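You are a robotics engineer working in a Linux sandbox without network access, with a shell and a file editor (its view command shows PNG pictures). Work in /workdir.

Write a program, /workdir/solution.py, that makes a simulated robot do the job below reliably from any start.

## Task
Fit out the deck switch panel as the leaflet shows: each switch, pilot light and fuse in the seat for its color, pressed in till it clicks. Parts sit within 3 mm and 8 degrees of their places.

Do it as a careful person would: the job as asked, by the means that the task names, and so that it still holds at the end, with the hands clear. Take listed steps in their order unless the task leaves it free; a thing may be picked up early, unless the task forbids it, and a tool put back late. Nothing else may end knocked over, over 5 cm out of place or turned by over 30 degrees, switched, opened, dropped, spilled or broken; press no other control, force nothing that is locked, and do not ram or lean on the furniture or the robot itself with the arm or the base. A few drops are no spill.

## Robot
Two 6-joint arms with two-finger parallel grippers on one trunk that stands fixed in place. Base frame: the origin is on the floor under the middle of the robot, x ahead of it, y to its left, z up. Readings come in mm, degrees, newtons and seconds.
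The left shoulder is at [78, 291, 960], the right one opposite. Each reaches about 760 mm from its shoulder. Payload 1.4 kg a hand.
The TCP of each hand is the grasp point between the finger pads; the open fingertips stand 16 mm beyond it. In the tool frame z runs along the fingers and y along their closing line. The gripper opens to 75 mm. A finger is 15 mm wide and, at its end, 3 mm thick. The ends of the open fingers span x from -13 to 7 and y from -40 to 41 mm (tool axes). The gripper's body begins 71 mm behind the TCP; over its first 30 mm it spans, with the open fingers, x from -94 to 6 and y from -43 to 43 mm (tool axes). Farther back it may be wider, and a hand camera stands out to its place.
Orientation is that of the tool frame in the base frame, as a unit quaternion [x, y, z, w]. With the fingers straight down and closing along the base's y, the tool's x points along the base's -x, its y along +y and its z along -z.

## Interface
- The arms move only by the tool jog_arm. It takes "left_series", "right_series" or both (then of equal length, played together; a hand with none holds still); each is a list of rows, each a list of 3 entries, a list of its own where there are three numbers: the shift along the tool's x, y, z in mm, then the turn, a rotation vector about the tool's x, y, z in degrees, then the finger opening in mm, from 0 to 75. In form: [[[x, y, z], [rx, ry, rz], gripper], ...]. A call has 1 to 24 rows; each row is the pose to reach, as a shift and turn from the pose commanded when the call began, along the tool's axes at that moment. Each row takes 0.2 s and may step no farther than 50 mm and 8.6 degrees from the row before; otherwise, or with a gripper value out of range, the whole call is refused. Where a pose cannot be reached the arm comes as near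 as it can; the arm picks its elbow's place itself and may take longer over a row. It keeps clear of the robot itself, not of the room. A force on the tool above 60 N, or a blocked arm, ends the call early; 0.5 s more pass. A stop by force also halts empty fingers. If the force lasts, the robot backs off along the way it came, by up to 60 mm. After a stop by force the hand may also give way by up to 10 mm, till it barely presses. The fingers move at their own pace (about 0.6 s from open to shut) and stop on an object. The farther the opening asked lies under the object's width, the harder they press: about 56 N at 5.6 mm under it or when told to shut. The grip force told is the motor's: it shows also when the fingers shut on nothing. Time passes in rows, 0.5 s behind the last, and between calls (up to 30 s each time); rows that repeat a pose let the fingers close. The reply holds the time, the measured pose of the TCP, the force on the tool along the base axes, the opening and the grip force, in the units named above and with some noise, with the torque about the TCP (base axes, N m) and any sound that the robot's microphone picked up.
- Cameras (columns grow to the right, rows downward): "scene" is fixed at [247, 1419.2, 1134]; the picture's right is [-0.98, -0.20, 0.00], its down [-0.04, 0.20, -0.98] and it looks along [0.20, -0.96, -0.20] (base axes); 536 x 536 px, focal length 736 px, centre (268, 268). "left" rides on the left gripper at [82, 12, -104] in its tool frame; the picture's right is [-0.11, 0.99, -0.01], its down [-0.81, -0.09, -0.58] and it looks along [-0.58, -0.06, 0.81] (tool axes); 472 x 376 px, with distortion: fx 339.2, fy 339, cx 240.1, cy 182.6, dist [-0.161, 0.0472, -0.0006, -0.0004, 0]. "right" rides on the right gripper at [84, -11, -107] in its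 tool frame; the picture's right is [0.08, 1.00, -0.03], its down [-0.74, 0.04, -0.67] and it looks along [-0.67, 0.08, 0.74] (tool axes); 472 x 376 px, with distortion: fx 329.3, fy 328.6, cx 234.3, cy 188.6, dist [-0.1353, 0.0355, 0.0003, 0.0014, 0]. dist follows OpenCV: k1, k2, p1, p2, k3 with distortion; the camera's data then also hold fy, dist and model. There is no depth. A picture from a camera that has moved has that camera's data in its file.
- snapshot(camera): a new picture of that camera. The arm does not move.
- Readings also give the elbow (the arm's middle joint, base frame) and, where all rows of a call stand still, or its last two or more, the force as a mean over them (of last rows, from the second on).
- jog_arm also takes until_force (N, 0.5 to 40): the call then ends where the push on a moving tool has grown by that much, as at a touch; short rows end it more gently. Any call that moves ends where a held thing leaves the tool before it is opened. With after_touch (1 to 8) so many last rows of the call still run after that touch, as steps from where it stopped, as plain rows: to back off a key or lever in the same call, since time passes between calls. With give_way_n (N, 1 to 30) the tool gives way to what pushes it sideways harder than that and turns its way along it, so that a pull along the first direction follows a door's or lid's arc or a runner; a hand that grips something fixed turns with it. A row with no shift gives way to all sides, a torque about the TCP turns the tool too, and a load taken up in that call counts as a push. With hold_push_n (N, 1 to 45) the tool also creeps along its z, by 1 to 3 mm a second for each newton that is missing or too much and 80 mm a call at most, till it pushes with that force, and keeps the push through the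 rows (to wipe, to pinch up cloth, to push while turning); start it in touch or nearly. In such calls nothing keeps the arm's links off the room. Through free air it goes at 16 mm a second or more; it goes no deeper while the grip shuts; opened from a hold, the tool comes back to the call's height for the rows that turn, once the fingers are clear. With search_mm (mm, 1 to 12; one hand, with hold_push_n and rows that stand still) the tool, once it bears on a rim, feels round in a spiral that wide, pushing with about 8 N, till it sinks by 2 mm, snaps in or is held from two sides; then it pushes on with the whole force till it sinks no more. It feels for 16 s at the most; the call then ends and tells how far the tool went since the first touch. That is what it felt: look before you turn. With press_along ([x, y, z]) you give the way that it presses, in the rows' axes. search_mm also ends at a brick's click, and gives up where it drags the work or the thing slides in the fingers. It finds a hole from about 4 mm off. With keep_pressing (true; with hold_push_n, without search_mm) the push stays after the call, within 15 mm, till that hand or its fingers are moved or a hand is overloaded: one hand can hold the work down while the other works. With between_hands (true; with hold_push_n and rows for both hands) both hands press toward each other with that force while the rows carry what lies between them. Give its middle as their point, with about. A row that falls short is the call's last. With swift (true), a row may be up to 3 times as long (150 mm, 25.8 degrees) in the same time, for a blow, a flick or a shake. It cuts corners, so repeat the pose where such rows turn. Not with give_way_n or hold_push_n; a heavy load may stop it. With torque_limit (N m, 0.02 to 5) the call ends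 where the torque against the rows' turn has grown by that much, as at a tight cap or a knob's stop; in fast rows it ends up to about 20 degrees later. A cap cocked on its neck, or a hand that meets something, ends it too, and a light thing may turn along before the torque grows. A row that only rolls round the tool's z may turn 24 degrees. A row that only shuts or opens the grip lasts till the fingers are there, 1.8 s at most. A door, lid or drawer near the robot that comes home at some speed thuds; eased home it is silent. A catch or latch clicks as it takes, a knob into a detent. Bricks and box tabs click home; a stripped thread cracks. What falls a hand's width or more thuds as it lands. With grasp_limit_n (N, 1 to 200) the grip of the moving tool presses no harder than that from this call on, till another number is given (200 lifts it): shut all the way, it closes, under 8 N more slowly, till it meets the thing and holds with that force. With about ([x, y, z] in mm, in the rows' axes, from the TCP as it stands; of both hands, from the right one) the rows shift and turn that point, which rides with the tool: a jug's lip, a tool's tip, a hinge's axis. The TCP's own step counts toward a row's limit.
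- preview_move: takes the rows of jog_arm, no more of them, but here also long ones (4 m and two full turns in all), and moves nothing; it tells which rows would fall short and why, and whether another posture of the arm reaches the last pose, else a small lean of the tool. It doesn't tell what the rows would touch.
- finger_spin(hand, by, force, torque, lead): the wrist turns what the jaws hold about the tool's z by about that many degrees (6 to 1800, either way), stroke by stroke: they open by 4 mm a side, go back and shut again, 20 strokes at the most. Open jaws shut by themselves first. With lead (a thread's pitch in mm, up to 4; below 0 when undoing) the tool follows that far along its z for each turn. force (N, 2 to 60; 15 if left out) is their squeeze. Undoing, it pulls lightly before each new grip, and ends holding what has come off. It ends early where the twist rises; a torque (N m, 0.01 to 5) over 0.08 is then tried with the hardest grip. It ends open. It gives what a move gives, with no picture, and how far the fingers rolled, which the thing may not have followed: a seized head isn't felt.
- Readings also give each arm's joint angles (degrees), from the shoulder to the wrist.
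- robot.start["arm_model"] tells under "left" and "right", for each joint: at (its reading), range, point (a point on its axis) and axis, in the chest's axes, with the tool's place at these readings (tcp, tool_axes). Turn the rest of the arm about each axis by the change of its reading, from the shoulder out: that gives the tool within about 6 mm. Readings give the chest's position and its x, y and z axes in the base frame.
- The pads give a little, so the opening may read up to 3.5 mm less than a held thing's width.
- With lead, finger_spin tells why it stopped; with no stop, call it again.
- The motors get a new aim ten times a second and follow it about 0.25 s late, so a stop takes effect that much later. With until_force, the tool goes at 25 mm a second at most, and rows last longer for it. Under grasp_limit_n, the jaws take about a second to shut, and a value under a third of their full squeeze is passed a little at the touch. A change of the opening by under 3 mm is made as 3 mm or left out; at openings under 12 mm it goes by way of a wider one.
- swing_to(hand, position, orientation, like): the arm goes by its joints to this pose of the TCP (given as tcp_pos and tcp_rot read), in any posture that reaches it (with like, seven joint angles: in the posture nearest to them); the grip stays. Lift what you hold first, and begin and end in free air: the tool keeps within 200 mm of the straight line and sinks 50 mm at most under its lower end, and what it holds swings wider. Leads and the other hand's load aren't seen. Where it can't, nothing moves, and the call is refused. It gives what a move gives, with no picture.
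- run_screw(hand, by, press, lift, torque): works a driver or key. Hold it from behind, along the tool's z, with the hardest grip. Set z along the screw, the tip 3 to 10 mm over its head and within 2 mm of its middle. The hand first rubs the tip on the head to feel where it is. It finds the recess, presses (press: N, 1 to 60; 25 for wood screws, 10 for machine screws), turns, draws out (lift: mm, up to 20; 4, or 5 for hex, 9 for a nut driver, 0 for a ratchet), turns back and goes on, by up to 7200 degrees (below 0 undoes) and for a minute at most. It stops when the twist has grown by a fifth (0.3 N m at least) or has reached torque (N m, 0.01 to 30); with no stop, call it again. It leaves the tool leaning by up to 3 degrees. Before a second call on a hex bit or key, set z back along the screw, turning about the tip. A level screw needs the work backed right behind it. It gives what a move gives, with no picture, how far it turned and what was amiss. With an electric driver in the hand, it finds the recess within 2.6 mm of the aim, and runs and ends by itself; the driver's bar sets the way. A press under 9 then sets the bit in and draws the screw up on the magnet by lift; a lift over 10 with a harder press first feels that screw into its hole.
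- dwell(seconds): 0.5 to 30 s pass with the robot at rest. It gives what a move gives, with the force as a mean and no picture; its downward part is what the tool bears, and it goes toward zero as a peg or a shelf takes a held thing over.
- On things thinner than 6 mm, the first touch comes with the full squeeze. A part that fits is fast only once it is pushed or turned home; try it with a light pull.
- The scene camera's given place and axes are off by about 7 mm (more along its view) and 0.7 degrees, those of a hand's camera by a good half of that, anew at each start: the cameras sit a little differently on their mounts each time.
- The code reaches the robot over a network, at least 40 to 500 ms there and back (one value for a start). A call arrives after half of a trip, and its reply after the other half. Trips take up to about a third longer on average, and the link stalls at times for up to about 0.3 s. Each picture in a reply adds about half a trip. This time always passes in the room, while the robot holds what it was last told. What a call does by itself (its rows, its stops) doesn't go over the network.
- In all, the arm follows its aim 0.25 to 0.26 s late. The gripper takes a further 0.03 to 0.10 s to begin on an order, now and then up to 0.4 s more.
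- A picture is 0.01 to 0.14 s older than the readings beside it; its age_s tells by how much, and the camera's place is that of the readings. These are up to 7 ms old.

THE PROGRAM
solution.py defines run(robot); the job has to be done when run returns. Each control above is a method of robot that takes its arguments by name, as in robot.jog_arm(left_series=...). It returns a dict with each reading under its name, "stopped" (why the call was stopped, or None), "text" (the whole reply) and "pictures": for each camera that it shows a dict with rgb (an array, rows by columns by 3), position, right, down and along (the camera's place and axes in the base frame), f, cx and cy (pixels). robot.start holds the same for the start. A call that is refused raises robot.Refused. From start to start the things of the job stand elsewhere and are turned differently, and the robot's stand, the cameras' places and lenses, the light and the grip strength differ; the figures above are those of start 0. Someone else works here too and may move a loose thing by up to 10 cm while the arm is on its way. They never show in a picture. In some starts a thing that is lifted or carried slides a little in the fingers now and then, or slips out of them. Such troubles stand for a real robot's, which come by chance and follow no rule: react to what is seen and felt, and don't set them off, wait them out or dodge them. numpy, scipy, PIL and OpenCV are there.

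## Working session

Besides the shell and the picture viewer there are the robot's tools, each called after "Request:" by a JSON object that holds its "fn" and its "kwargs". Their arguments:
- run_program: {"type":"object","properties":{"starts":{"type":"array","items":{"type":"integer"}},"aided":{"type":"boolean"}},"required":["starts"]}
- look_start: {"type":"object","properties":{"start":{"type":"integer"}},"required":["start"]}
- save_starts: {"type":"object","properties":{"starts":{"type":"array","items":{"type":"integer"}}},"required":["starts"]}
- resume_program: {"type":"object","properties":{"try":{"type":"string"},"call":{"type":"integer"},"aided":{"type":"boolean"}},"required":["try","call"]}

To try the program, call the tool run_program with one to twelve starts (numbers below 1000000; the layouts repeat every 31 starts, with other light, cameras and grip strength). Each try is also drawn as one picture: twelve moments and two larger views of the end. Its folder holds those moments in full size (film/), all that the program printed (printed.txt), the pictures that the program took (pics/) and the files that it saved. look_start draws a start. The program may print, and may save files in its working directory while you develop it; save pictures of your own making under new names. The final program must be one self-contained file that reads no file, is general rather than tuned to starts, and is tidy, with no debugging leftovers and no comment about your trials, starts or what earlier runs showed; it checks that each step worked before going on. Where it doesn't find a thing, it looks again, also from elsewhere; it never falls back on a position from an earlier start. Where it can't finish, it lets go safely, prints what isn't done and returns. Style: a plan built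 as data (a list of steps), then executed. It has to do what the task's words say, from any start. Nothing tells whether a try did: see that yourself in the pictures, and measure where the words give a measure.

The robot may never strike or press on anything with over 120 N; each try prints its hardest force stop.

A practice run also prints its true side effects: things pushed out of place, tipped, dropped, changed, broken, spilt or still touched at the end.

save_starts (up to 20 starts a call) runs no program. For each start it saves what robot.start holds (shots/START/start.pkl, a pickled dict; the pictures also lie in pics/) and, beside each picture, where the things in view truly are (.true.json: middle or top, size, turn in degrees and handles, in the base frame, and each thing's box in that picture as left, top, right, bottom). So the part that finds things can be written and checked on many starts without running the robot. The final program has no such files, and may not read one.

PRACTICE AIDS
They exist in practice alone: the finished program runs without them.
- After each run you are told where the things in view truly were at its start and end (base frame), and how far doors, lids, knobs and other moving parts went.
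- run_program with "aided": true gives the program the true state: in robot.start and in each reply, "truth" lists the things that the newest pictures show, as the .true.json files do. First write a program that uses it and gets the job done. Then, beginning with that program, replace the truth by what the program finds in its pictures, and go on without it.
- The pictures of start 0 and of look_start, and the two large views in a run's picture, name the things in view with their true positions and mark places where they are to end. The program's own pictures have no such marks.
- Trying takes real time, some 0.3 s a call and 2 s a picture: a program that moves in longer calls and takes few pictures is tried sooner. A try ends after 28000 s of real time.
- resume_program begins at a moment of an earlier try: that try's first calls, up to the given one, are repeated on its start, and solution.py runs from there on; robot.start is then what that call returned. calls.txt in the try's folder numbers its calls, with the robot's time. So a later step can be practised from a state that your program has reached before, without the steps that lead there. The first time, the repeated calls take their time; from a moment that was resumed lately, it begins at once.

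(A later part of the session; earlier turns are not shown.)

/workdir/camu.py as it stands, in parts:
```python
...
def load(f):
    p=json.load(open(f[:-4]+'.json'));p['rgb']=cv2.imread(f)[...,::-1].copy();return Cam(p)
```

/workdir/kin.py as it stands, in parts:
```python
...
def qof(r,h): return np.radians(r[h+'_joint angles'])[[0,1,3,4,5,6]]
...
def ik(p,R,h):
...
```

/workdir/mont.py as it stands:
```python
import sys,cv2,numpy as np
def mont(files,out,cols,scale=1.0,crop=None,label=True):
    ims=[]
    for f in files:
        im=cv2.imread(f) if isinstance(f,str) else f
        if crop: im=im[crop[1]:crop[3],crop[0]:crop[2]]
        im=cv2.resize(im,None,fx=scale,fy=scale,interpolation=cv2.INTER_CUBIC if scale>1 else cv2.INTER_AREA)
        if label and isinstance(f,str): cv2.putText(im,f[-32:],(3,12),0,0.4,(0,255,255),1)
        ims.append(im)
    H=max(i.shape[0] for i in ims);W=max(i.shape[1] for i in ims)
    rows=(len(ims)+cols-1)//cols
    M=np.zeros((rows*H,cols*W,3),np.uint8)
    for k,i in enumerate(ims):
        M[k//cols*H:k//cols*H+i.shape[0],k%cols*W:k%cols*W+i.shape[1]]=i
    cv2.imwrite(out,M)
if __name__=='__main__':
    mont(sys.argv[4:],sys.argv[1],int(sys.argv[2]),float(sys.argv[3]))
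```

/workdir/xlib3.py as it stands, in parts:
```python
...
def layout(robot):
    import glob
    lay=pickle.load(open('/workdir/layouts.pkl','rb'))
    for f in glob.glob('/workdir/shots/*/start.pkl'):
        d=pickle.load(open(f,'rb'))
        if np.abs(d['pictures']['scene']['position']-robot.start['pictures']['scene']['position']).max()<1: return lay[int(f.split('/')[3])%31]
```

Request:
{"fn": "run_program", "kwargs": {"starts": [3,5,9,14]}}

```text
start 3: the program ran to its end; ended at 370 s after 191 calls; force stops 0; side effects: none; picture: runs/006_start3/film.png
truly, at the start (base frame, mm): rocker switch middle [644.0, 423.0, 759.0], turned -89.0 degrees; pilot light middle [352.0, -343.0, 761.0], turned 148.0 degrees; fuse middle [558.0, -290.0, 766.0], turned 82.0 degrees; rocker switch middle [603.0, 349.0, 759.0], turned 76.0 degrees; pilot light middle [421.0, -271.0, 761.0], turned 171.0 degrees; fuse middle [569.0, -211.0, 766.0], turned 86.0 degrees; rocker switch middle [368.0, 316.0, 759.0], turned -135.0 degrees; pilot light middle [373.0, -184.0, 761.0], turned -83.0 degrees; fuse middle [511.0, -203.0, 766.0], turned 81.0 degrees; rocker switch middle [518.0, 467.0, 759.0], turned 69.0 degrees; pilot light middle [363.0, -263.0, 761.0], turned 67.0 degrees; fuse middle [489.0, -361.0, 766.0], turned 82.0 degrees; rocker switch middle [365.0, 248.0, 759.0], turned -99.0 degrees; pilot light middle [410.0, -351.0, 761.0], turned -139.0 degrees; fuse middle [500.0, -282.0, 766.0], turned 82.0 degrees; rocker switch middle [501.0, 322.0, 759.0], turned -108.0 degrees
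truly, at the end (base frame, mm): rocker switch middle [644.0, 423.0, 759.0], turned -89.0 degrees; pilot light middle [352.0, -343.0, 761.0], turned 148.0 degrees; fuse middle [558.0, -290.0, 766.0], turned 82.0 degrees; rocker switch middle [603.0, 349.0, 759.0], turned 76.0 degrees; fuse middle [569.0, -211.0, 766.0], turned 86.0 degrees; rocker switch middle [427.0, 255.0, 759.0], turned -136.0 degrees; pilot light middle [373.0, -184.0, 761.0], turned -83.0 degrees; rocker switch middle [518.0, 467.0, 759.0], turned 69.0 degrees; pilot light middle [363.0, -263.0, 761.0], turned 67.0 degrees; fuse middle [489.0, -361.0, 766.0], turned 82.0 degrees; rocker switch middle [365.0, 248.0, 759.0], turned -99.0 degrees; pilot light middle [410.0, -351.0, 761.0], turned -139.0 degrees; fuse middle [500.0, -282.0, 766.0], turned 82.0 degrees; rocker switch middle [501.0, 322.0, 759.0], turned -108.0 degrees; pilot light middle [432.0, -192.0, 761.0], turned -62.0 degrees; fuse middle [547.0, -369.0, 766.0], turned 82.0 degrees

start 5: the program ran to its end; ended at 347 s after 188 calls; force stops 0; side effects: none; picture: runs/006_start5/film.png
truly, at the start (base frame, mm): rocker switch middle [335.0, 312.0, 760.0], turned 57.0 degrees; pilot light middle [423.0, -326.0, 762.0], turned -153.0 degrees; fuse middle [539.0, -176.0, 766.0], turned -60.0 degrees; rocker switch middle [353.0, 151.0, 760.0], turned 80.0 degrees; pilot light middle [387.0, -264.0, 762.0], turned 177.0 degrees; fuse middle [611.0, -299.0, 766.0], turned 120.0 degrees; rocker switch middle [497.0, 363.0, 760.0], turned -115.0 degrees; pilot light middle [432.0, -238.0, 762.0], turned 0.0 degrees; fuse middle [530.0, -264.0, 766.0], turned -60.0 degrees; rocker switch middle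 [584.0, 391.0, 760.0], turned -68.0 degrees; pilot light middle [504.0, -361.0, 762.0], turned -34.0 degrees; fuse middle [566.0, -325.0, 766.0], turned 120.0 degrees; pilot light middle [468.0, -299.0, 762.0], turned -17.0 degrees; fuse middle [494.0, -202.0, 766.0], turned 120.0 degrees; rocker switch middle [596.0, 468.0, 760.0], turned -117.0 degrees; pilot light middle [458.0, -387.0, 762.0], turned -22.0 degrees
truly, at the end (base frame, mm): rocker switch middle [335.0, 312.0, 760.0], turned 57.0 degrees; pilot light middle [423.0, -326.0, 762.0], turned -153.0 degrees; fuse middle [539.0, -176.0, 766.0], turned -60.0 degrees; rocker switch middle [353.0, 151.0, 760.0], turned 80.0 degrees; pilot light middle [387.0, -264.0, 762.0], turned 177.0 degrees; fuse middle [611.0, -299.0, 766.0], turned 120.0 degrees; rocker switch middle [497.0, 363.0, 760.0], turned -115.0 degrees; pilot light middle [432.0, -238.0, 762.0], turned 0.0 degrees; fuse middle [530.0, -264.0, 766.0], turned -60.0 degrees; rocker switch middle [584.0, 391.0, 760.0], turned -68.0 degrees; pilot light middle [504.0, -361.0, 762.0], turned -34.0 degrees; fuse middle [566.0, -325.0, 766.0], turned 120.0 degrees; rocker switch middle [606.0, 305.0, 760.0], turned -95.0 degrees; pilot light middle [468.0, -299.0, 762.0], turned -17.0 degrees; fuse middle [494.0, -202.0, 766.0], turned 120.0 degrees; rocker switch middle [596.0, 468.0, 760.0], turned -117.0 degrees

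start 9: the program ran to its end; ended at 377 s after 191 calls; force stops 0; side effects: none; picture: runs/006_start9/film.png
truly, at the start (base frame, mm): rocker switch middle [671.0, 309.0, 749.0], turned -57.0 degrees; pilot light middle [396.0, -254.0, 751.0], turned 73.0 degrees; fuse middle [582.0, -253.0, 755.0], turned 90.0 degrees; rocker switch middle [365.0, 313.0, 749.0], turned -78.0 degrees; pilot light middle [397.0, -329.0, 751.0], turned 37.0 degrees; fuse middle [527.0, -328.0, 755.0], turned -90.0 degrees; rocker switch middle [342.0, 441.0, 749.0], turned -125.0 degrees; pilot light middle [452.0, -329.0, 751.0], turned 76.0 degrees; fuse middle [527.0, -178.0, 755.0], turned -90.0 degrees; rocker switch middle [584.0, 391.0, 749.0], turned 91.0 degrees; pilot light middle [452.0, -254.0, 751.0], turned 131.0 degrees; fuse middle [582.0, -328.0, 755.0], turned 90.0 degrees; rocker switch middle [474.0, 329.0, 749.0], turned -54.0 degrees; pilot light middle [451.0, -178.0, 751.0], turned -63.0 degrees; fuse middle [527.0, -253.0, 755.0], turned -93.0 degrees; rocker switch middle [534.0, 487.0, 749.0], turned 115.0 degrees
truly, at the end (base frame, mm): rocker switch middle [671.0, 309.0, 749.0], turned -57.0 degrees; pilot light middle [396.0, -254.0, 751.0], turned 73.0 degrees; fuse middle [582.0, -253.0, 755.0], turned 90.0 degrees; rocker switch middle [365.0, 313.0, 749.0], turned -78.0 degrees; pilot light middle [397.0, -329.0, 751.0], turned 37.0 degrees; fuse middle [527.0, -328.0, 755.0], turned -90.0 degrees; rocker switch middle [342.0, 441.0, 749.0], turned -125.0 degrees; pilot light middle [452.0, -329.0, 751.0], turned 76.0 degrees; fuse middle [527.0, -178.0, 755.0], turned -90.0 degrees; rocker switch middle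 [584.0, 391.0, 749.0], turned 91.0 degrees; fuse middle [582.0, -328.0, 755.0], turned 90.0 degrees; rocker switch middle [474.0, 329.0, 749.0], turned -54.0 degrees; pilot light middle [451.0, -178.0, 751.0], turned -63.0 degrees; fuse middle [527.0, -253.0, 755.0], turned -93.0 degrees; rocker switch middle [534.0, 487.0, 749.0], turned 115.0 degrees; pilot light middle [396.0, -178.0, 751.0], turned 39.0 degrees

start 14: the program ran to its end; ended at 397 s after 191 calls; force stops 0; side effects: none; picture: runs/006_start14/film.png
truly, at the start (base frame, mm): rocker switch middle [592.0, 491.0, 753.0], turned 62.0 degrees; pilot light middle [473.0, -216.0, 756.0], turned -177.0 degrees; fuse middle [552.0, -219.0, 760.0], turned -93.0 degrees; rocker switch middle [318.0, 370.0, 753.0], turned -114.0 degrees; pilot light middle [476.0, -136.0, 756.0], turned -123.0 degrees; fuse middle [610.0, -222.0, 760.0], turned 87.0 degrees; rocker switch middle [521.0, 400.0, 753.0], turned 103.0 degrees; pilot light middle [414.0, -213.0, 756.0], turned -161.0 degrees; fuse middle [607.0, -302.0, 760.0], turned -93.0 degrees; rocker switch middle [374.0, 286.0, 753.0], turned -123.0 degrees; pilot light middle [411.0, -292.0, 756.0], turned 56.0 degrees; fuse middle [556.0, -140.0, 760.0], turned -89.0 degrees; rocker switch middle [377.0, 425.0, 753.0], turned -83.0 degrees; pilot light middle [418.0, -134.0, 756.0], turned -81.0 degrees; fuse middle [614.0, -143.0, 760.0], turned 84.0 degrees; rocker switch middle [593.0, 374.0, 753.0], turned -94.0 degrees
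truly, at the end (base frame, mm): rocker switch middle [592.0, 491.0, 753.0], turned 62.0 degrees; pilot light middle [473.0, -216.0, 756.0], turned -177.0 degrees; fuse middle [552.0, -219.0, 760.0], turned -93.0 degrees; rocker switch middle [318.0, 370.0, 753.0], turned -114.0 degrees; pilot light middle [476.0, -136.0, 756.0], turned -123.0 degrees; fuse middle [610.0, -222.0, 760.0], turned 87.0 degrees; rocker switch middle [521.0, 400.0, 753.0], turned 103.0 degrees; pilot light middle [414.0, -213.0, 756.0], turned -161.0 degrees; fuse middle [607.0, -302.0, 760.0], turned -93.0 degrees; rocker switch middle [374.0, 286.0, 753.0], turned -123.0 degrees; pilot light middle [411.0, -292.0, 756.0], turned 56.0 degrees; fuse middle [556.0, -140.0, 760.0], turned -89.0 degrees; rocker switch middle [377.0, 425.0, 753.0], turned -83.0 degrees; pilot light middle [418.0, -134.0, 756.0], turned -81.0 degrees; fuse middle [614.0, -143.0, 760.0], turned 84.0 degrees; rocker switch middle [593.0, 374.0, 753.0], turned -94.0 degrees
```

```bash
cd /workdir; cat runs/006_*/printed.txt | head; python3 - <<'E'
from kin import *
import pickle
np.set_printoptions(precision=2,suppress=True,linewidth=200)
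for s in (3,5,9,14):
  L=pickle.load(open(f'runs/006_start{s}/log.pkl','rb'))
  for hh in('left','right'):
    E={0:[],1:[],2:[],'pre':[]}
    for i,(n,k,r) in enumerate(L):
        if 'dith' in r and r['cmd'][0]==hh:
          for key,rr in((r['dith'],r),('pre',L[i-1][2])):
            h,P,Q=rr['cmd'];qc,_=ik(P,Q,h);q=qof(rr,h);E[key].append(np.r_[np.degrees(qc-q),P-rr[h+'_tcp_pos']])
    for k in E: print(s,hh[0],k,np.mean(E[k],0),np.std(E[k],0))
E
```

```text
3 l 0 [ 0.02 -0.15 -0.18  0.11  0.03  0.04  0.73 -0.27  2.08] [0.07 0.26 0.19 0.16 0.08 0.1  0.81 0.55 2.28]
3 l 1 [ 0.05 -0.27 -0.17  0.11  0.04 -0.01  0.58 -0.56  2.83] [0.05 0.14 0.23 0.2  0.05 0.05 0.55 0.53 0.93]
3 l 2 [-0.03 -0.18 -0.17  0.13 -0.02  0.06  0.61 -0.11  2.12] [0.07 0.11 0.16 0.11 0.06 0.05 0.36 0.39 0.35]
3 l pre [-0.06 -0.01 -0.09  0.04  0.01  0.03  0.58  0.34  0.85] [0.23 0.86 0.65 0.55 0.47 0.42 1.75 1.34 5.24]
3 r 0 [-0.04 -0.34 -0.18  0.12 -0.01  0.04  1.16  0.27  3.7 ] [0.05 0.17 0.22 0.2  0.1  0.07 0.79 0.52 1.67]
3 r 1 [-0.03 -0.07  0.02 -0.05 -0.05  0.04  0.12  0.1   0.32] [0.09 0.11 0.35 0.26 0.12 0.09 0.59 0.95 1.96]
3 r 2 [ 0.   -0.11  0.   -0.06  0.05 -0.01  0.59  0.25  0.96] [0.05 0.12 0.28 0.23 0.11 0.08 0.28 0.38 1.17]
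3 r pre [-0.02  0.05 -0.39  0.31  0.04  0.04  0.55 -0.2   1.  ] [0.25 0.91 0.85 0.62 0.5  0.38 1.72 1.15 5.54]
5 l 0 [-0.03 -0.01 -0.13  0.05  0.04 -0.02  0.73  0.09  0.67] [0.08 0.35 0.43 0.23 0.06 0.13 1.04 0.67 3.  ]
5 l 1 [-0.02 -0.08 -0.16  0.07 -0.02  0.05  0.74 -0.08  1.29] [0.07 0.11 0.13 0.08 0.09 0.05 0.47 0.37 0.63]
5 l 2 [-0.02 -0.04 -0.09 -0.05 -0.   -0.04  0.82 -0.04  0.93] [0.1  0.1  0.23 0.13 0.09 0.1  0.94 0.46 0.93]
5 l pre [-0.02 -0.08 -0.31  0.15  0.    0.04  0.61 -0.26  1.89] [0.27 0.92 0.88 0.66 0.37 0.53 1.4  2.23 4.16]
5 r 0 [-0.   -0.05 -0.07  0.04  0.03  0.06  0.25  0.11  0.82] [0.05 0.33 0.22 0.15 0.11 0.12 0.5  0.48 2.52]
5 r 1 [ 0.   -0.19  0.    0.05 -0.01  0.02  0.17  0.3   1.58] [0.05 0.06 0.13 0.11 0.08 0.07 0.47 0.33 0.63]
5 r 2 [ 0.02 -0.32  0.46 -0.32  0.02  0.03  0.19  0.27  0.86] [0.05 0.23 0.69 0.37 0.08 0.1  0.46 0.92 1.96]
5 r pre [ 0.07  0.28 -0.4   0.13  0.12  0.07  0.39  0.58 -0.52] [0.23 0.85 0.77 0.63 0.44 0.46 1.79 1.26 5.09]
9 l 0 [-0.04 -0.21 -0.02  0.01 -0.01 -0.02  0.67  0.08  1.56] [0.1  0.21 0.42 0.32 0.08 0.1  0.89 0.58 1.62]
9 l 1 [-0.01 -0.09 -0.02 -0.05  0.    0.03  0.47 -0.22  0.58] [0.09 0.14 0.22 0.21 0.14 0.17 0.9  0.79 0.93]
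9 l 2 [-0.07  0.03 -0.24  0.    0.07  0.07  1.36 -0.04  0.89] [0.04 0.1  0.23 0.17 0.05 0.1  1.01 0.51 1.72]
9 l pre [-0.03 -0.03 -0.1   0.01  0.01  0.05  0.34 -0.01  0.45] [0.24 0.91 0.75 0.54 0.54 0.42 2.17 1.87 4.3 ]
9 r 0 [-0.03 -0.08 -0.16 -0.04 -0.03 -0.03  0.85  0.29  1.61] [0.08 0.3  0.2  0.19 0.05 0.09 0.9  0.47 2.46]
9 r 1 [ 0.   -0.   -0.11 -0.08  0.02  0.02  0.86  0.18  0.48] [0.03 0.1  0.22 0.19 0.13 0.08 0.64 0.53 1.49]
9 r 2 [-0.01 -0.18 -0.14  0.03 -0.03  0.02  0.89  0.56  2.3 ] [0.07 0.21 0.4  0.27 0.1  0.11 0.47 0.55 0.64]
9 r pre [-0.02  0.24 -0.38 -0.04  0.04  0.01  1.21  0.58 -0.21] [0.2  0.91 0.86 0.75 0.43 0.34 1.78 1.74 5.36]
14 l 0 [-0.02 -0.19 -0.08  0.06  0.01  0.06  0.59 -0.17  1.71] [0.04 0.19 0.11 0.12 0.03 0.12 0.51 0.38 1.29]
14 l 1 [ 0.01 -0.12 -0.3   0.17 -0.01 -0.04  0.82 -0.48  2.14] [0.06 0.1  0.22 0.26 0.11 0.08 0.51 0.48 1.11]
14 l 2 [ 0.08 -0.05 -0.17  0.09  0.11  0.    0.53 -0.39  1.02] [0.05 0.15 0.12 0.17 0.14 0.07 0.54 0.33 0.88]
14 l pre [-0.03  0.25 -0.22  0.03 -0.1   0.02  0.41 -0.29 -0.95] [0.23 0.78 0.7  0.53 0.35 0.45 1.52 1.37 3.67]
14 r 0 [-0.01  0.02 -0.28  0.09 -0.   -0.01  0.54  0.52  1.27] [0.09 0.26 0.75 0.49 0.09 0.13 1.29 0.85 3.61]
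14 r 1 [-0.03 -0.25 -0.03 -0.09  0.02  0.03  0.91  0.53  2.27] [0.1  0.18 0.44 0.22 0.06 0.1  0.56 1.3  1.43]
14 r 2 [ 0.   -0.09  0.13 -0.15  0.07  0.01  0.62  0.27  0.19] [0.06 0.34 0.95 0.5  0.08 0.11 0.73 0.74 2.46]
14 r pre [ 0.02 -0.03 -0.12  0.16 -0.09 -0.02 -0.45  0.17  0.55] [0.25 0.85 0.68 0.58 0.48 0.48 1.47 1.42 5.47]
```

```bash
mkdir -p /workdir/src; cd /workdir; cat > src/a_base.py <<'E'
import itertools
from dataclasses import dataclass

import cv2
import numpy as np
from scipy.optimize import least_squares, linear_sum_assignment
from scipy.spatial import ConvexHull
from scipy.spatial.transform import Rotation

# ---------------------------------------------------------------------------
# Rigid motions, as 4 x 4 matrices in mm
# ---------------------------------------------------------------------------

DEG = np.pi / 180
UP = np.array([0.0, 0.0, 1.0])


def shift(x=0.0, y=0.0, z=0.0):
    pose = np.eye(4)
    pose[:3, 3] = x, y, z
    return pose


def turn(axis, angle):
    """A turn about the x (0), y (1) or z (2) axis."""
    i, j = (axis + 1) % 3, (axis + 2) % 3
    pose = np.eye(4)
    pose[i, i] = pose[j, j] = np.cos(angle)
    pose[j, i] = np.sin(angle)
    pose[i, j] = -pose[j, i]
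    return pose


def motion(vector):
    """The pose for six numbers: a shift and a rotation vector."""
    pose = shift(*vector[:3])
    pose[:3, :3] = cv2.Rodrigues(np.array(vector[3:6], float))[0]
    return pose


def motion_vector(pose):
    return np.r_[pose[:3, 3], Rotation.from_matrix(pose[:3, :3]).as_rotvec()]


def sized(scale):
    return np.diag([scale, scale, scale, 1.0])


def inverse(pose):
    return np.linalg.inv(pose)


def moved(pose, points):
    return np.asarray(points, float) @ pose[:3, :3].T + pose[:3, 3]


def upright(x, y, z, yaw):
    return shift(x, y, z) @ turn(2, yaw)


def yaw_of(pose):
    """The heading of a pose, taken from its y axis."""
    return np.arctan2(-pose[0, 1], pose[1, 1])


def unit(vectors):
    return vectors / np.maximum(np.linalg.norm(vectors, axis=-1, keepdims=True), 1e-9)


# ---------------------------------------------------------------------------
# The arms' kinematics
# ---------------------------------------------------------------------------

SIDE = {"left": 1, "right": -1}
JOINT_RANGE = DEG * np.array([[-148, 173], [-88, 118], [2, 175], [-88, 88], [2, 178], [-118, 118]])
UPPER_ARM, FOREARM, WRIST = 264.0, (-60.0, 0.0, 245.0), 74.0
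HAND = (44.0, 0.0, 166.4)


def arm_foot(hand):
    return np.array([60.0, 300.0 * SIDE[hand], 960.0])


def joint_frames(hand, q):
    """The frames of the six joints and of the TCP."""
    sense = -SIDE[hand]
    links = [shift(*arm_foot(hand)) @ turn(2, sense * q[0]),
             shift(20) @ turn(1, q[1]),
             shift(z=UPPER_ARM) @ turn(1, q[2]),
             shift(*FOREARM) @ turn(1, q[3]),
             shift(z=WRIST) @ turn(0, sense * (q[4] - np.pi / 2)),
             turn(2, sense * q[5]),
             shift(*HAND)]
    return list(itertools.accumulate(links, np.matmul))


def tool_pose(hand, q):
    return joint_frames(hand, q)[-1]


def jacobian(hand, q):
    """The TCP's shift (mm) and turn in the base frame for a radian of each joint."""
    frames = joint_frames(hand, q)
    sense = -SIDE[hand]
    axes = np.array([sign * frame[:3, axis] for frame, axis, sign
                     in zip(frames, (2, 1, 1, 1, 0, 2), (sense, 1, 1, 1, sense, sense))])
    levers = frames[-1][:3, 3] - np.array([frame[:3, 3] for frame in frames[:6]])
    return np.vstack([np.cross(axes, levers).T, axes.T])


def joint_angles(hand, pose):
    """The elbow-up joint angles for a pose, and how many mm the arm could still stretch."""
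    sense = -SIDE[hand]
    wrist = moved(pose, -np.array(HAND)) - arm_foot(hand)
    heading = np.arctan2(wrist[1], wrist[0])
    axes = turn(2, -heading) @ pose
    pitch = np.arctan2(axes[0, 2], axes[2, 2]) % (2 * np.pi)
    out = np.hypot(wrist[0], wrist[1]) - 20 - WRIST * np.sin(pitch)
    high = wrist[2] - WRIST * np.cos(pitch)
    span, forearm = np.hypot(out, high), np.linalg.norm(FOREARM)
    bend = np.arccos(np.clip((span**2 - UPPER_ARM**2 - forearm**2) / (2 * UPPER_ARM * forearm), -1, 1))
    shoulder = np.arctan2(out, high) - np.arctan2(forearm * np.sin(bend), UPPER_ARM + forearm * np.cos(bend))
    elbow = bend + np.arctan2(-FOREARM[0], FOREARM[2])
    q = np.array([sense * heading, shoulder, elbow, pitch - shoulder - elbow,
                  np.pi / 2 - sense * np.arcsin(np.clip(axes[1, 2], -1, 1)),
                  sense * np.arctan2(axes[1, 0], axes[1, 1])])
    return q, UPPER_ARM + forearm - span


def in_reach(hand, pose, spare=3.0, margin=4 * DEG):
    q, slack = joint_angles(hand, pose)
    return bool(slack >= spare and (q > JOINT_RANGE[:, 0] + margin).all()
                and (q < JOINT_RANGE[:, 1] - margin).all())


def pointing(yaw, lean):
    """Fingers down, leaning by `lean` toward the heading `yaw` and closing level, across it."""
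    return turn(2, yaw) @ turn(1, np.pi - lean)


E
cat > src/b_vision.py <<'E'
# ---------------------------------------------------------------------------
# Pictures, and fitting the edges of a known shape to them
# ---------------------------------------------------------------------------

class View:
    """One picture with its lens. Points are given in the camera's own frame."""

    def __init__(self, picture):
        self.rgb = np.asarray(picture["rgb"], np.float32)
        self.gray = self.rgb.mean(axis=2)
        self.lens = np.array([[picture["f"], 0, picture["cx"]],
                              [0, picture.get("fy", picture["f"]), picture["cy"]], [0, 0, 1.0]])
        self.dist = np.array(picture.get("dist", np.zeros(5)), float)
        self.pose = shift(*picture["position"])
        axes = np.array([picture["right"], picture["down"], picture["along"]]).T
        self.pose[:3, :3] = Rotation.from_matrix(axes).as_matrix()
        self.hand_solids = []

    def project(self, points):
        depth = np.maximum(points[..., 2], 1e-3)
        x, y = np.clip(points[..., 0] / depth, -9, 9), np.clip(points[..., 1] / depth, -9, 9)
        r2 = np.minimum(x * x + y * y, 2.0)
        k1, k2, p1, p2, k3 = self.dist
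        bulge = 1 + r2 * (k1 + r2 * (k2 + r2 * k3))
        u = x * bulge + 2 * p1 * x * y + p2 * (r2 + 2 * x * x)
        v = y * bulge + 2 * p2 * x * y + p1 * (r2 + 2 * y * y)
        return np.stack([u, v], -1) * np.diag(self.lens)[:2] + self.lens[:2, 2]

    def rays(self, pixels):
        flat = cv2.undistortPoints(np.array(pixels, float).reshape(-1, 1, 2), self.lens, self.dist)
        return np.c_[flat.reshape(-1, 2), np.ones(len(flat))]

    def shows(self, points, solids=(), border=4):
        """Which points are in the picture, and hidden neither by the hand nor by `solids`."""
        pixels = self.project(points)
        size = np.array(self.gray.shape[::-1])
        seen = (points[..., 2] > 10) & ((pixels > border) & (pixels < size - 1 - border)).all(axis=-1)
        for solid, pose, margin in [*self.hand_solids, *solids]:
            seen[seen] = ~solid.hides(pose, points[seen], margin)
        return seen


def sample(image, pixels):
    pixels = np.asarray(pixels, np.float32)
    return cv2.remap(image, pixels[..., 0], pixels[..., 1], cv2.INTER_CUBIC,
                     borderMode=cv2.BORDER_REPLICATE)


def edge_points(start, end, outward, spacing, trim=0.0):
    """Points along a straight edge: rows of place, direction and outward direction."""
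    start, end = np.asarray(start, float), np.asarray(end, float)
    length = np.linalg.norm(end - start)
    count = max(1, int(round((length - 2 * trim) / spacing)))
    along = (trim + (np.arange(count) + 0.5) / count * (length - 2 * trim)) / length
    return np.c_[start + along[:, None] * (end - start),
                 np.tile(np.r_[(end - start) / length, outward], (count, 1))]


class Solid:
    """A convex body, given by its corners."""

    def __init__(self, corners):
        self.corners = np.array(corners, float)
        self.hull = ConvexHull(self.corners)
        self.planes = np.unique(self.hull.equations.round(6), axis=0)
        self.middle = self.corners.mean(axis=0)
        self.edges = []
        for face, neighbours in enumerate(self.hull.neighbors):
            for corner, other in enumerate(neighbours):
                first, second = self.hull.equations[[face, other]]
                if other > face and first[:3] @ second[:3] < 0.999:
                    ends = self.corners[np.delete(self.hull.simplices[face], corner)]
                    self.edges.append((ends, first, second))

    def hides(self, pose, points, margin=0.0):
        """Which points lie behind this body, seen from the origin of their frame."""
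        back = inverse(pose)
        near = self.planes @ back[:, 3] - margin
        far = moved(back, points) @ self.planes[:, :3].T + self.planes[:, 3] - margin
        cut = near / np.where(np.abs(near - far) < 1e-9, 1e-9, near - far)
        enter = np.where(far < near, cut, 0.0).max(axis=1)
        leave = np.where(far >= near, cut, 1.0).min(axis=1)
        return enter < np.minimum(leave, 1.0)

    def outline(self, eye, spacing=1.5, creases=False):
        """Points on the silhouette as seen from `eye`, and on the sharp edges within it."""
        eye = np.r_[eye, 1.0]
        rows = [np.zeros((0, 9))]
        for ends, first, second in self.edges:
            facing = int(first @ eye > 0) + int(second @ eye > 0)
            if facing == 1 or (creases and facing == 2 and first[:3] @ second[:3] < 0.5):
                rows.append(edge_points(*ends, unit(ends.mean(axis=0) - self.middle), spacing))
        return np.vstack(rows)


def block(length, width, low, high):
    return Solid(list(itertools.product((-length / 2, length / 2), (-width / 2, width / 2), (low, high))))


def lathed(*rings):
    """A round body through rings of (diameter, height)."""
    angles = np.arange(28) * 2 * np.pi / 28
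    return Solid([(d / 2 * np.cos(a), d / 2 * np.sin(a), z) for d, z in rings for a in angles])


def find_edges(image, pixels, normals, reach):
    """The offset along each normal to the best edge, and its strength.

    In a one-channel image the edge must get brighter along the normal."""
    steps = np.arange(-reach - 1.5, reach + 1.6, 0.5)
    sideways = normals[:, None, ::-1] * [0.7, -0.7]
    line = pixels[:, None] + steps[:, None] * normals[:, None]
    profile = (sample(image, line - sideways) + sample(image, line + sideways)) / 2
    slope = (profile[:, 4:] + profile[:, 3:-1] - profile[:, 1:-3] - profile[:, :-4]) / 3
    if slope.ndim == 3:
        slope = np.linalg.norm(slope, axis=2) / np.sqrt(3)
    before, here, after = slope[:, :-2], slope[:, 1:-1], slope[:, 2:]
    offsets = steps[3:-3]
    peaks = np.where((here >= before) & (here > after), np.maximum(here, 0), 0)
    best = np.argmax(peaks * (1 - 0.5 * (offsets / reach) ** 2), axis=1)
    pick = np.arange(len(best)), best
    curve = np.minimum(before[pick] - 2 * here[pick] + after[pick], -1e-6)
    return offsets[best] + 0.25 * np.clip((before[pick] - after[pick]) / curve, -1, 1), peaks[pick]


@dataclass
class Fit:
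    values: np.ndarray
    pose: np.ndarray
    information: np.ndarray
    seen: int = 0
    matched: int = 0
    scatter: float = 0.0

    @property
    def share(self):
        return self.matched / max(self.seen, 1)


def fit_edges(view, place, spread, stages, solids=(), start=None):
    """Fit a shape's pose in the camera frame, `place(values)`, to the picture.

    `spread` tells how far each value is expected to be from zero. A stage is
    (outline, image, reach in pixels, least strength of an edge)."""
    spread = np.asarray(spread, float)
    values = np.zeros(len(spread)) if start is None else np.array(start, float)
    prior = np.diag(spread**-2.0)
    fit = Fit(values, place(values), 0 * prior)
    for outline, image, reach, least in stages:
        pose = place(values)
        rows = outline(inverse(pose)[:3, 3])
        rows = rows[view.shows(moved(pose, rows[:, :3]), solids)]
        if len(rows) < 8:
            return Fit(values, pose, 0 * prior)
        points = rows[:, :3]
        pixels = view.project(moved(pose, points))
        normals = unit(view.project(moved(pose, points + 0.1 * rows[:, 3:6])) - pixels)[:, ::-1] * [1, -1]
        outward = view.project(moved(pose, points + 0.1 * rows[:, 6:9])) - pixels
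        normals *= np.where((normals * outward).sum(axis=1) < 0, -1, 1)[:, None]
        offsets, strength = find_edges(image, pixels, normals, reach)
        found = pixels + offsets[:, None] * normals

        def misses(trial):
            return ((found - view.project(moved(place(trial), points))) * normals).sum(axis=1)

        miss = misses(values)
        slopes = np.stack([(miss - misses(values + step)) / step.sum()
                           for step in np.diag(spread * 1e-3)], axis=1)
        for width in (reach, reach / 2, reach / 3, reach / 4):
            weights = np.clip(strength / least - 1, 0, 1) / (1 + (miss / width) ** 2) ** 2
            information = slopes.T @ (slopes * weights[:, None])
            values = values + np.linalg.solve(information + prior, slopes.T @ (weights * miss) - prior @ values)
            miss = misses(values)
        good = (strength > least) & (np.abs(miss) < 1.0)
        fit = Fit(values, place(values), information, len(rows), int(good.sum()),
                  float(np.sqrt(np.mean(miss[good] ** 2))) if good.any() else 1.0)
        fit.debug = rows, found, good, miss  # DEV
    return fit


E
cat > src/c_shapes.py <<'E'
# ---------------------------------------------------------------------------
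# Shapes. Panel and parts are given at scale 1; their common scale is measured.
# ---------------------------------------------------------------------------

FINGER_TIP = Solid([(5, 0, 16), (5, 1.3, 16), (-6, 0, 16), (-6, 1.3, 16),
                    (5.5, 0, -8), (5.5, 7, -8), (-25, 0, -8), (-25, 7, -8)])
FINGER_ROOT = Solid([(5.5, 0, -8), (5.5, 7, -8), (-25, 0, -8), (-25, 7, -8),
                     (6, 0, -58), (6, 26, -58), (-88, 0, -58), (-88, 26, -58), (-80, 0, -44)])
PALM = Solid(list(itertools.product((-96, 8), (-64, 64), (-56, -95))))
MIRROR = np.diag([1.0, -1.0, 1.0, 1.0])

COLUMNS = 105.0 - 42.0 * np.arange(6)
ROW = {"switch": -41.0, "light": 0.0, "fuse": 36.0}
PANEL_FRONT, PANEL_BACK, PANEL_HALF = -76.0, 65.0, 138.0
SWITCH_HOLE, LIGHT_HOLE, CHAMFER = (29.0, 19.0), 9.6, 0.8
HOLDER = block(11.0, 32.5, 0.0, 5.0)


def hand_solids(tool, opening, margin):
    """The gripper's bodies, for a tool pose in a camera's frame."""
    fingers = [tool @ shift(y=opening / 2), tool @ MIRROR @ shift(y=opening / 2)]
    return ([(FINGER_TIP, finger, margin) for finger in fingers]
            + [(FINGER_ROOT, finger, margin + 0.5) for finger in fingers] + [(PALM, tool, margin)])


def rim(rows, eye):
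    """Where the dark of a chamfered hole ends: at the chamfer's foot, or at its lip if that hides it."""
    foot, lip = rows[:, :3] - CHAMFER * UP, rows[:, :3] + CHAMFER * rows[:, 6:9]
    hidden = ((eye - lip) * (UP - rows[:, 6:9])).sum(axis=1) < 0
    return np.c_[np.where(hidden[:, None], lip, foot), rows[:, 3:]]


def seat_outline(kind, eye):
    """The edge of an empty seat's dark patch."""
    if kind == "fuse":
        return HOLDER.outline(eye, 3.0)
    if kind == "light":
        angles = np.arange(16) * np.pi / 8
        out = np.c_[np.cos(angles), np.sin(angles), 0 * angles]
        return rim(np.c_[out * LIGHT_HOLE / 2, np.cross(UP, out), out], eye)
    half = np.r_[SWITCH_HOLE, 0] / 2
    sides = [(np.array(out), np.cross(UP, out)) for out in ((1, 0, 0), (-1, 0, 0), (0, 1, 0), (0, -1, 0))]
    return rim(np.vstack([edge_points((out - along) * half, (out + along) * half, out, 3.0, 1.0)
                          for out, along in sides]), eye)


def panel_outline(eye, filled=()):
    rows = [np.zeros((0, 9))]
    for kind, column in itertools.product(ROW, range(6)):
        if (kind, column) not in filled:
            middle = np.array([ROW[kind], COLUMNS[column], 0.0])
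            rows.append(seat_outline(kind, eye - middle) + np.r_[middle, np.zeros(6)])
    return np.vstack(rows)


E
cat > dev.py <<'E'
import glob,pickle,sys,time,json
for _f in sorted(glob.glob('/workdir/src/[a-y]_*.py')): exec(compile(open(_f).read(),_f,'exec'))
from mont import mont
np.set_printoptions(precision=2,suppress=True,linewidth=200)
LAY=pickle.load(open('/workdir/layouts.pkl','rb'))
def shots(run):
    L=pickle.load(open(f'/workdir/runs/{run}/log.pkl','rb'));out=[]
    for n,k,r in L:
        if 'left_tcp_pos' in r: last=r
        if n=='snapshot' and k['camera']!='scene':
            h=k['camera'];v=View(r['pictures'][h]);v.hand=h
            T=shift(*last[h+'_tcp_pos']);T[:3,:3]=Rotation.from_quat(last[h+'_tcp_rot']).as_matrix()
            v.tool=T;v.w=last[h+'_gripper_width'];v.q=np.radians(last[h+'_joint angles'])[[0,1,3,4,5,6]];v.last=last;out.append(v)
    return out
def draw(v,fits,k=2,box=None):
    im=cv2.resize(v.rgb[...,::-1].astype(np.uint8),None,fx=k,fy=k,interpolation=cv2.INTER_CUBIC)
    for f in fits:
        if not hasattr(f,'debug'): continue
        rows,found,good,miss=f.debug
        for p,g in zip(v.project(moved(f.pose,rows[:,:3])),good):
            cv2.circle(im,tuple((((p+.5)*k-.5)*16).astype(int)),14,(0,255,0) if g else (255,0,255),-1,cv2.LINE_AA,4)
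    if box is not None:
        c=np.array(box[:2])*k;im=cv2.getRectSubPix(im,(int(box[2]*k),int(box[3]*k)),(float(int(c[0])),float(int(c[1]))))
    return im[::-1,::-1].copy()
E
cat > t1.py <<'E'
exec(open('dev.py').read())
def coarse(v,P,sc):
    # try shifts
    best=None
    for dx,dy in itertools.product((-20,-10,0,10,20),repeat=2):
        T0=inverse(v.pose)@P
        img=cv2.GaussianBlur(np.log(v.gray+20),(0,0),1.)
        f=fit_edges(v,lambda a:T0@motion(a)@sized(sc),[25,25,15,.08,.08,.08],[(panel_outline,img,r,.03) for r in (16,12,8,4,2)],start=[dx,dy,0,0,0,0])
        if best is None or f.matched-.5*f.seen>best.matched-.5*best.seen: best=f
        if best.share>.9: break
    return fit_edges(v,lambda a:T0@motion(a)@sized(sc),[25,25,15,.08,.08,.08],[(panel_outline,v.gray,r,4) for r in (3,2,2)],start=best.values)
res={};ims=[]
for s in (3,5,9,14):
    V=shots(f'006_start{s}');L=LAY[s];sc=L['sc']*.95
    P=upright(*L['panel'][:2],L['zt']+42*sc,L['panel'][2]*DEG)
    for h in('left','right'):
        for i,v in enumerate([v for v in V if v.hand==h][4:25]):
            v.hand_solids=hand_solids(inverse(v.pose)@v.tool,v.w,4)
            f=coarse(v,P,sc);res[s,h,i]=(f.pose,f.seen,f.share)
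            if i in(0,1): print(s,h,f.values[:3],f.values[3:]/DEG,f.seen,'%.2f %.2f'%(f.share,f.scatter),flush=True)
            if i==0 and s<14: ims.append(draw(v,[f],1.4))
pickle.dump(res,open('pan.pkl','wb'));mont(ims,'v/a.png',3)
print(np.sort([r[2] for r in res.values()]))
E
time python3 t1.py
```

```text
3 left [11.27 19.95 17.31] [-0.84 -0.76  0.03] 325 1.00 0.33
3 left [12.32 17.42 14.27] [-0.77 -0.46  0.21] 319 0.98 0.40
3 right [ 3.74 14.08 12.45] [ 1.36  0.73 -1.89] 381 0.96 0.33
3 right [ 5.02  4.36 14.26] [ 1.35  1.08 -1.91] 359 0.99 0.34
5 left [-0.08 -3.64 21.36] [-3.43 -2.25 -0.48] 389 0.98 0.37
5 left [-10.75 -17.09  15.94] [-4.05 -1.43 -0.09] 265 0.98 0.31
5 right [ 4.01 -3.06 13.93] [-1.99  0.86 -0.53] 233 0.97 0.36
5 right [ 0.98 -3.47 11.64] [-2.02  0.47 -0.4 ] 448 0.99 0.37
9 left [3.13 8.92 9.93] [ 1.28  2.43 -1.67] 364 0.99 0.25
9 left [ 4.07  0.9  10.  ] [ 1.62  2.12 -1.59] 389 0.99 0.28
9 right [  8.73 -29.22  15.3 ] [ 0.05  2.81 -4.54] 431 0.90 0.43
9 right [  0.86 -15.63  17.13] [ 0.45  1.92 -4.46] 358 0.94 0.46
14 left [ 5.42 19.25  6.19] [ 1.52  1.31 -1.2 ] 342 0.93 0.43
14 left [ 0.62 -7.37 13.8 ] [ 1.69  0.72 -1.29] 331 0.95 0.42
14 right [ 13.11 -18.73  14.36] [ 1.61  1.93 -2.74] 373 0.74 0.41
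14 right [-2.31 -0.17 10.3 ] [ 3.77  0.11 -3.06] 475 0.85 0.52
[0.41 0.74 0.74 0.75 0.79 0.8  0.8  0.82 0.82 0.82 0.83 0.83 0.83 0.84 0.84 0.84 0.84 0.85 0.85 0.85 0.85 0.86 0.86 0.86 0.86 0.87 0.87 0.88 0.89 0.89 0.9  0.9  0.9  0.9  0.91 0.91 0.91 0.91 0.92
 0.92 0.93 0.93 0.93 0.93 0.94 0.94 0.94 0.95 0.95 0.95 0.95 0.95 0.95 0.95 0.95 0.95 0.95 0.95 0.95 0.96 0.96 0.96 0.96 0.96 0.96 0.96 0.96 0.96 0.96 0.96 0.96 0.97 0.97 0.97 0.97 0.97 0.97 0.97
 0.97 0.97 0.97 0.97 0.97 0.97 0.97 0.97 0.97 0.97 0.97 0.98 0.98 0.98 0.98 0.98 0.98 0.98 0.98 0.98 0.98 0.98 0.98 0.98 0.98 0.98 0.98 0.98 0.98 0.98 0.98 0.98 0.99 0.99 0.99 0.99 0.99 0.99 0.99
 0.99 0.99 0.99 0.99 0.99 0.99 0.99 0.99 0.99 0.99 0.99 0.99 0.99 0.99 0.99 0.99 0.99 0.99 0.99 0.99 0.99 0.99 1.   1.   1.   1.   1.   1.   1.   1.   1.   1.   1.   1.   1.   1.   1.   1.   1.
 1.   1.   1.   1.   1.   1.   1.   1.   1.   1.   1.   1.  ]
real	1m42.233s
user	1m41.716s
sys	0m0.540s
```

View /workdir/v/a.png

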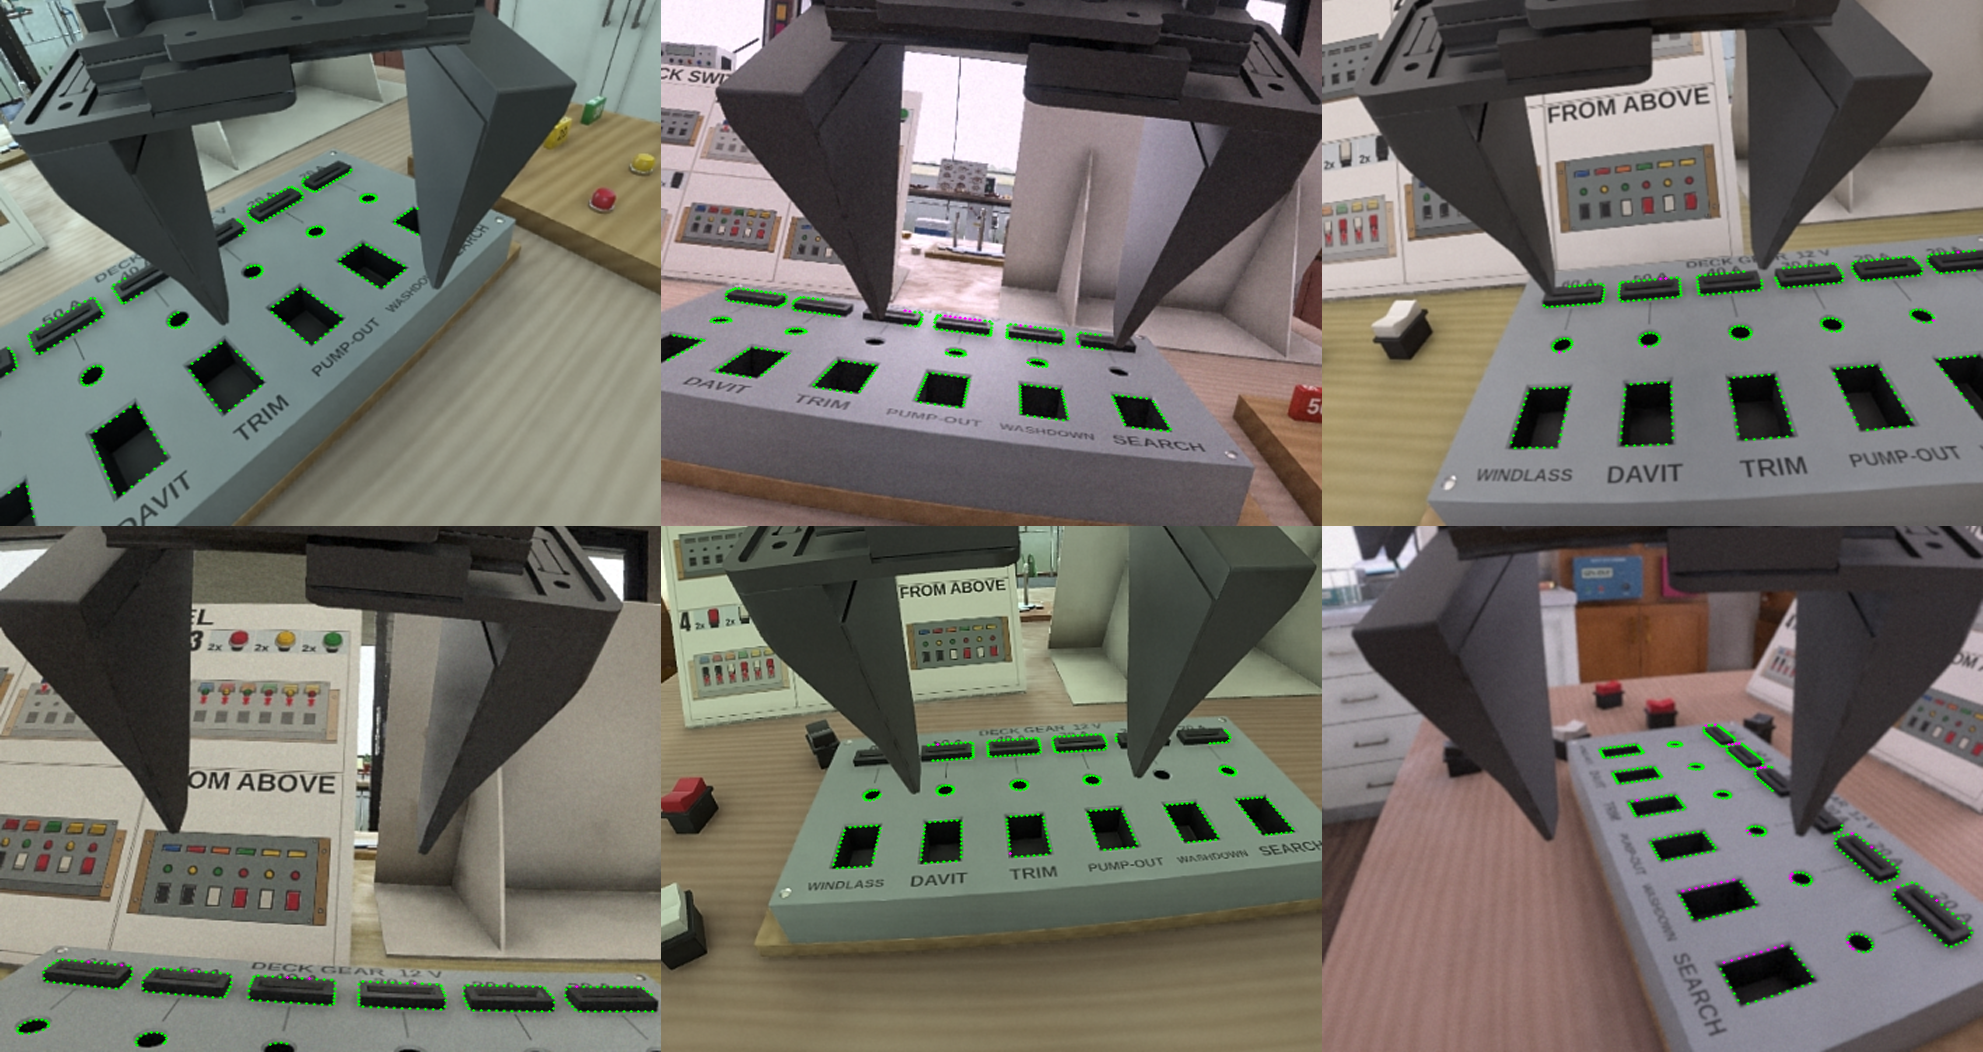

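```bash
cd /workdir; cat > t2.py <<'E'
exec(open('dev.py').read())
res=pickle.load(open('pan.pkl','rb'));VS={}
for s in (3,5,9,14):
    V=shots(f'006_start{s}')
    for h in('left','right'):
        for i,v in enumerate([v for v in V if v.hand==h][4:25]):
            v.hand_solids=hand_solids(inverse(v.pose)@v.tool,v.w,5);v.T=res[s,h,i][0]
            if res[s,h,i][2]>.6: VS.setdefault((s,h),[]).append(v)
names='swx fux swL swW lD ch hL hW hH'.split()
g=np.array([-41,36,29,19,9.6,.8,11,32.5,5.])
def setg(g):
    global SWITCH_HOLE,LIGHT_HOLE,CHAMFER,HOLDER
    ROW['switch'],ROW['fuse']=g[:2];SWITCH_HOLE=tuple(g[2:4]);LIGHT_HOLE=g[4];CHAMFER=g[5];HOLDER=block(g[6],g[7],0,g[8])
def dpts(rows):
    P=rows[:,:3];o=rows[:,6:9];sw=P[:,0]<-20;fu=P[:,0]>20;li=~sw&~fu;D=np.zeros((len(P),9,3))
    D[sw,0,0]=1;D[fu,1,0]=1;D[sw,2,0]=o[sw,0]/2;D[sw,3,1]=o[sw,1]/2;D[li,4]=o[li]/2
    foot=(P[:,2]<-1e-3)&~fu;lip=~foot&~fu;D[foot,5,2]=-1;D[lip,5]=o[lip]
    D[fu,6,0]=(P[fu,0]-g[1])/g[6];D[fu,7,1]=(P[fu,1]%42-21)/g[7];D[fu,8,2]=P[fu,2]/g[8]
    return D
for it in range(3):
    setg(g);H={};
    for key,V in VS.items():
        A=[];b=[];sc=[]
        for v in V:
            T0=v.T;f=fit_edges(v,lambda a:T0@motion(a),[25,25,15,.08,.08,.08],[(panel_outline,v.gray,r,4) for r in (2,2)]);v.T=f.pose;v.fit=f
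            rows,found,good,miss=f.debug;P=rows[:,:3];px=v.project(moved(f.pose,P));sc.append((f.scatter,f.share))
            n=unit(v.project(moved(f.pose,P+.1*rows[:,3:6]))-px)[:,::-1]*[1,-1];o=v.project(moved(f.pose,P+.1*rows[:,6:9]))-px;n*=np.sign((n*o).sum(1))[:,None]
            D=dpts(rows);J=[((v.project(moved(f.pose,P+1e-3*D[:,k]))-px)*n).sum(1)*1e3 for k in range(9)]
            c=px-v.lens[:2,2];J+=[np.ones(len(P)),(c*n).sum(1)/100,n[:,0],n[:,1],(c*n).sum(1)*(c**2).sum(1)/v.lens[0,0]**2/100,c[:,1]*n[:,1]/100]
            Jp=np.array([((v.project(moved(f.pose@motion(e*1e-5),P))-px)*n).sum(1)*1e5 for e in np.eye(6)]).T
            w=1/(1+(miss/.5)**2);J=np.array(J).T*w[:,None];Jp*=w[:,None];Q=np.linalg.qr(Jp)[0];r=miss*w
            A.append(J-Q@(Q.T@J));b.append(r-Q@(Q.T@r))
        H[key]=np.vstack(A),np.concatenate(b),np.mean(sc,0)
    import scipy.linalg as sl
    A=np.c_[np.vstack([a[:,:9] for a,b,_ in H.values()]),sl.block_diag(*[a[:,9:] for a,b,_ in H.values()])];b=np.concatenate([b for a,b,_ in H.values()])
    x=np.linalg.lstsq(A,b,rcond=None)[0];g0=g.copy();g=g+x[:9];print(dict(zip(names,g.round(2).tolist())),b.std(),(b-A@x).std())
for k,(key,(a,b,sc)) in enumerate(H.items()): print(key,x[9+6*k:15+6*k],sc,g0+np.linalg.lstsq(a,b,rcond=None)[0][:9])
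pickle.dump({k:[(v.T,v.fit.information,v.pose,v.tool,v.q) for v in V] for k,V in VS.items()},open('pan2.pkl','wb'))
E
time python3 t2.py
```

```text
{'swx': -41.13, 'fux': 35.77, 'swL': 29.41, 'swW': 18.94, 'lD': 9.53, 'ch': 0.82, 'hL': 12.36, 'hW': 32.31, 'hH': 4.56} 0.16713518023023097 0.11601149277303645
{'swx': -41.18, 'fux': 35.71, 'swL': 29.53, 'swW': 18.93, 'lD': 9.51, 'ch': 0.83, 'hL': 12.61, 'hW': 32.29, 'hH': 4.47} 0.11638463587174495 0.11916069829605856
{'swx': -41.19, 'fux': 35.7, 'swL': 29.56, 'swW': 18.93, 'lD': 9.5, 'ch': 0.83, 'hL': 12.69, 'hW': 32.3, 'hH': 4.44} 0.11291593605396828 0.11929233494207926
(3, 'left') [-0.18  0.16 -0.28  0.48  0.03 -0.06] [0.27 0.99] [-41.2   35.66  29.57  18.94   9.55   0.87  12.75  32.32   4.43]
(3, 'right') [-0.19  0.26 -0.78  0.82  0.04  0.55] [0.28 0.98] [-41.19  35.68  29.55  18.93   9.55   0.86  12.74  32.3    4.47]
(5, 'left') [-0.21  0.13 -0.41  0.56 -0.03  0.02] [0.31 0.99] [-41.22  35.72  29.63  19.     9.49   0.81  12.73  32.34   4.49]
(5, 'right') [-0.19  0.2  -0.78 -0.19 -0.04  0.6 ] [0.28 0.99] [-41.18  35.68  29.57  18.94   9.52   0.84  12.75  32.31   4.44]
(9, 'left') [-0.12  0.16 -0.36  0.17  0.01  0.11] [0.21 0.99] [-41.21  35.7   29.63  18.99   9.56   0.83  12.77  32.32   4.48]
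(9, 'right') [-0.29  0.01 -0.36  0.75  0.13 -0.64] [0.5  0.95] [-41.18  35.74  29.28  18.68   9.24   0.79  12.59  32.15   4.24]
(14, 'left') [-0.25  0.09 -0.67  0.48  0.02 -0.08] [0.38 0.99] [-41.18  35.72  29.59  18.93   9.52   0.81  12.64  32.32   4.48]
(14, 'right') [-0.29 -0.18  0.68  0.64  0.24 -1.08] [0.5  0.85] [-41.17  35.71  29.36  18.69   9.26   0.86  12.43  32.18   4.23]
real	0m6.814s
user	0m6.836s
sys	0m0.488s
```

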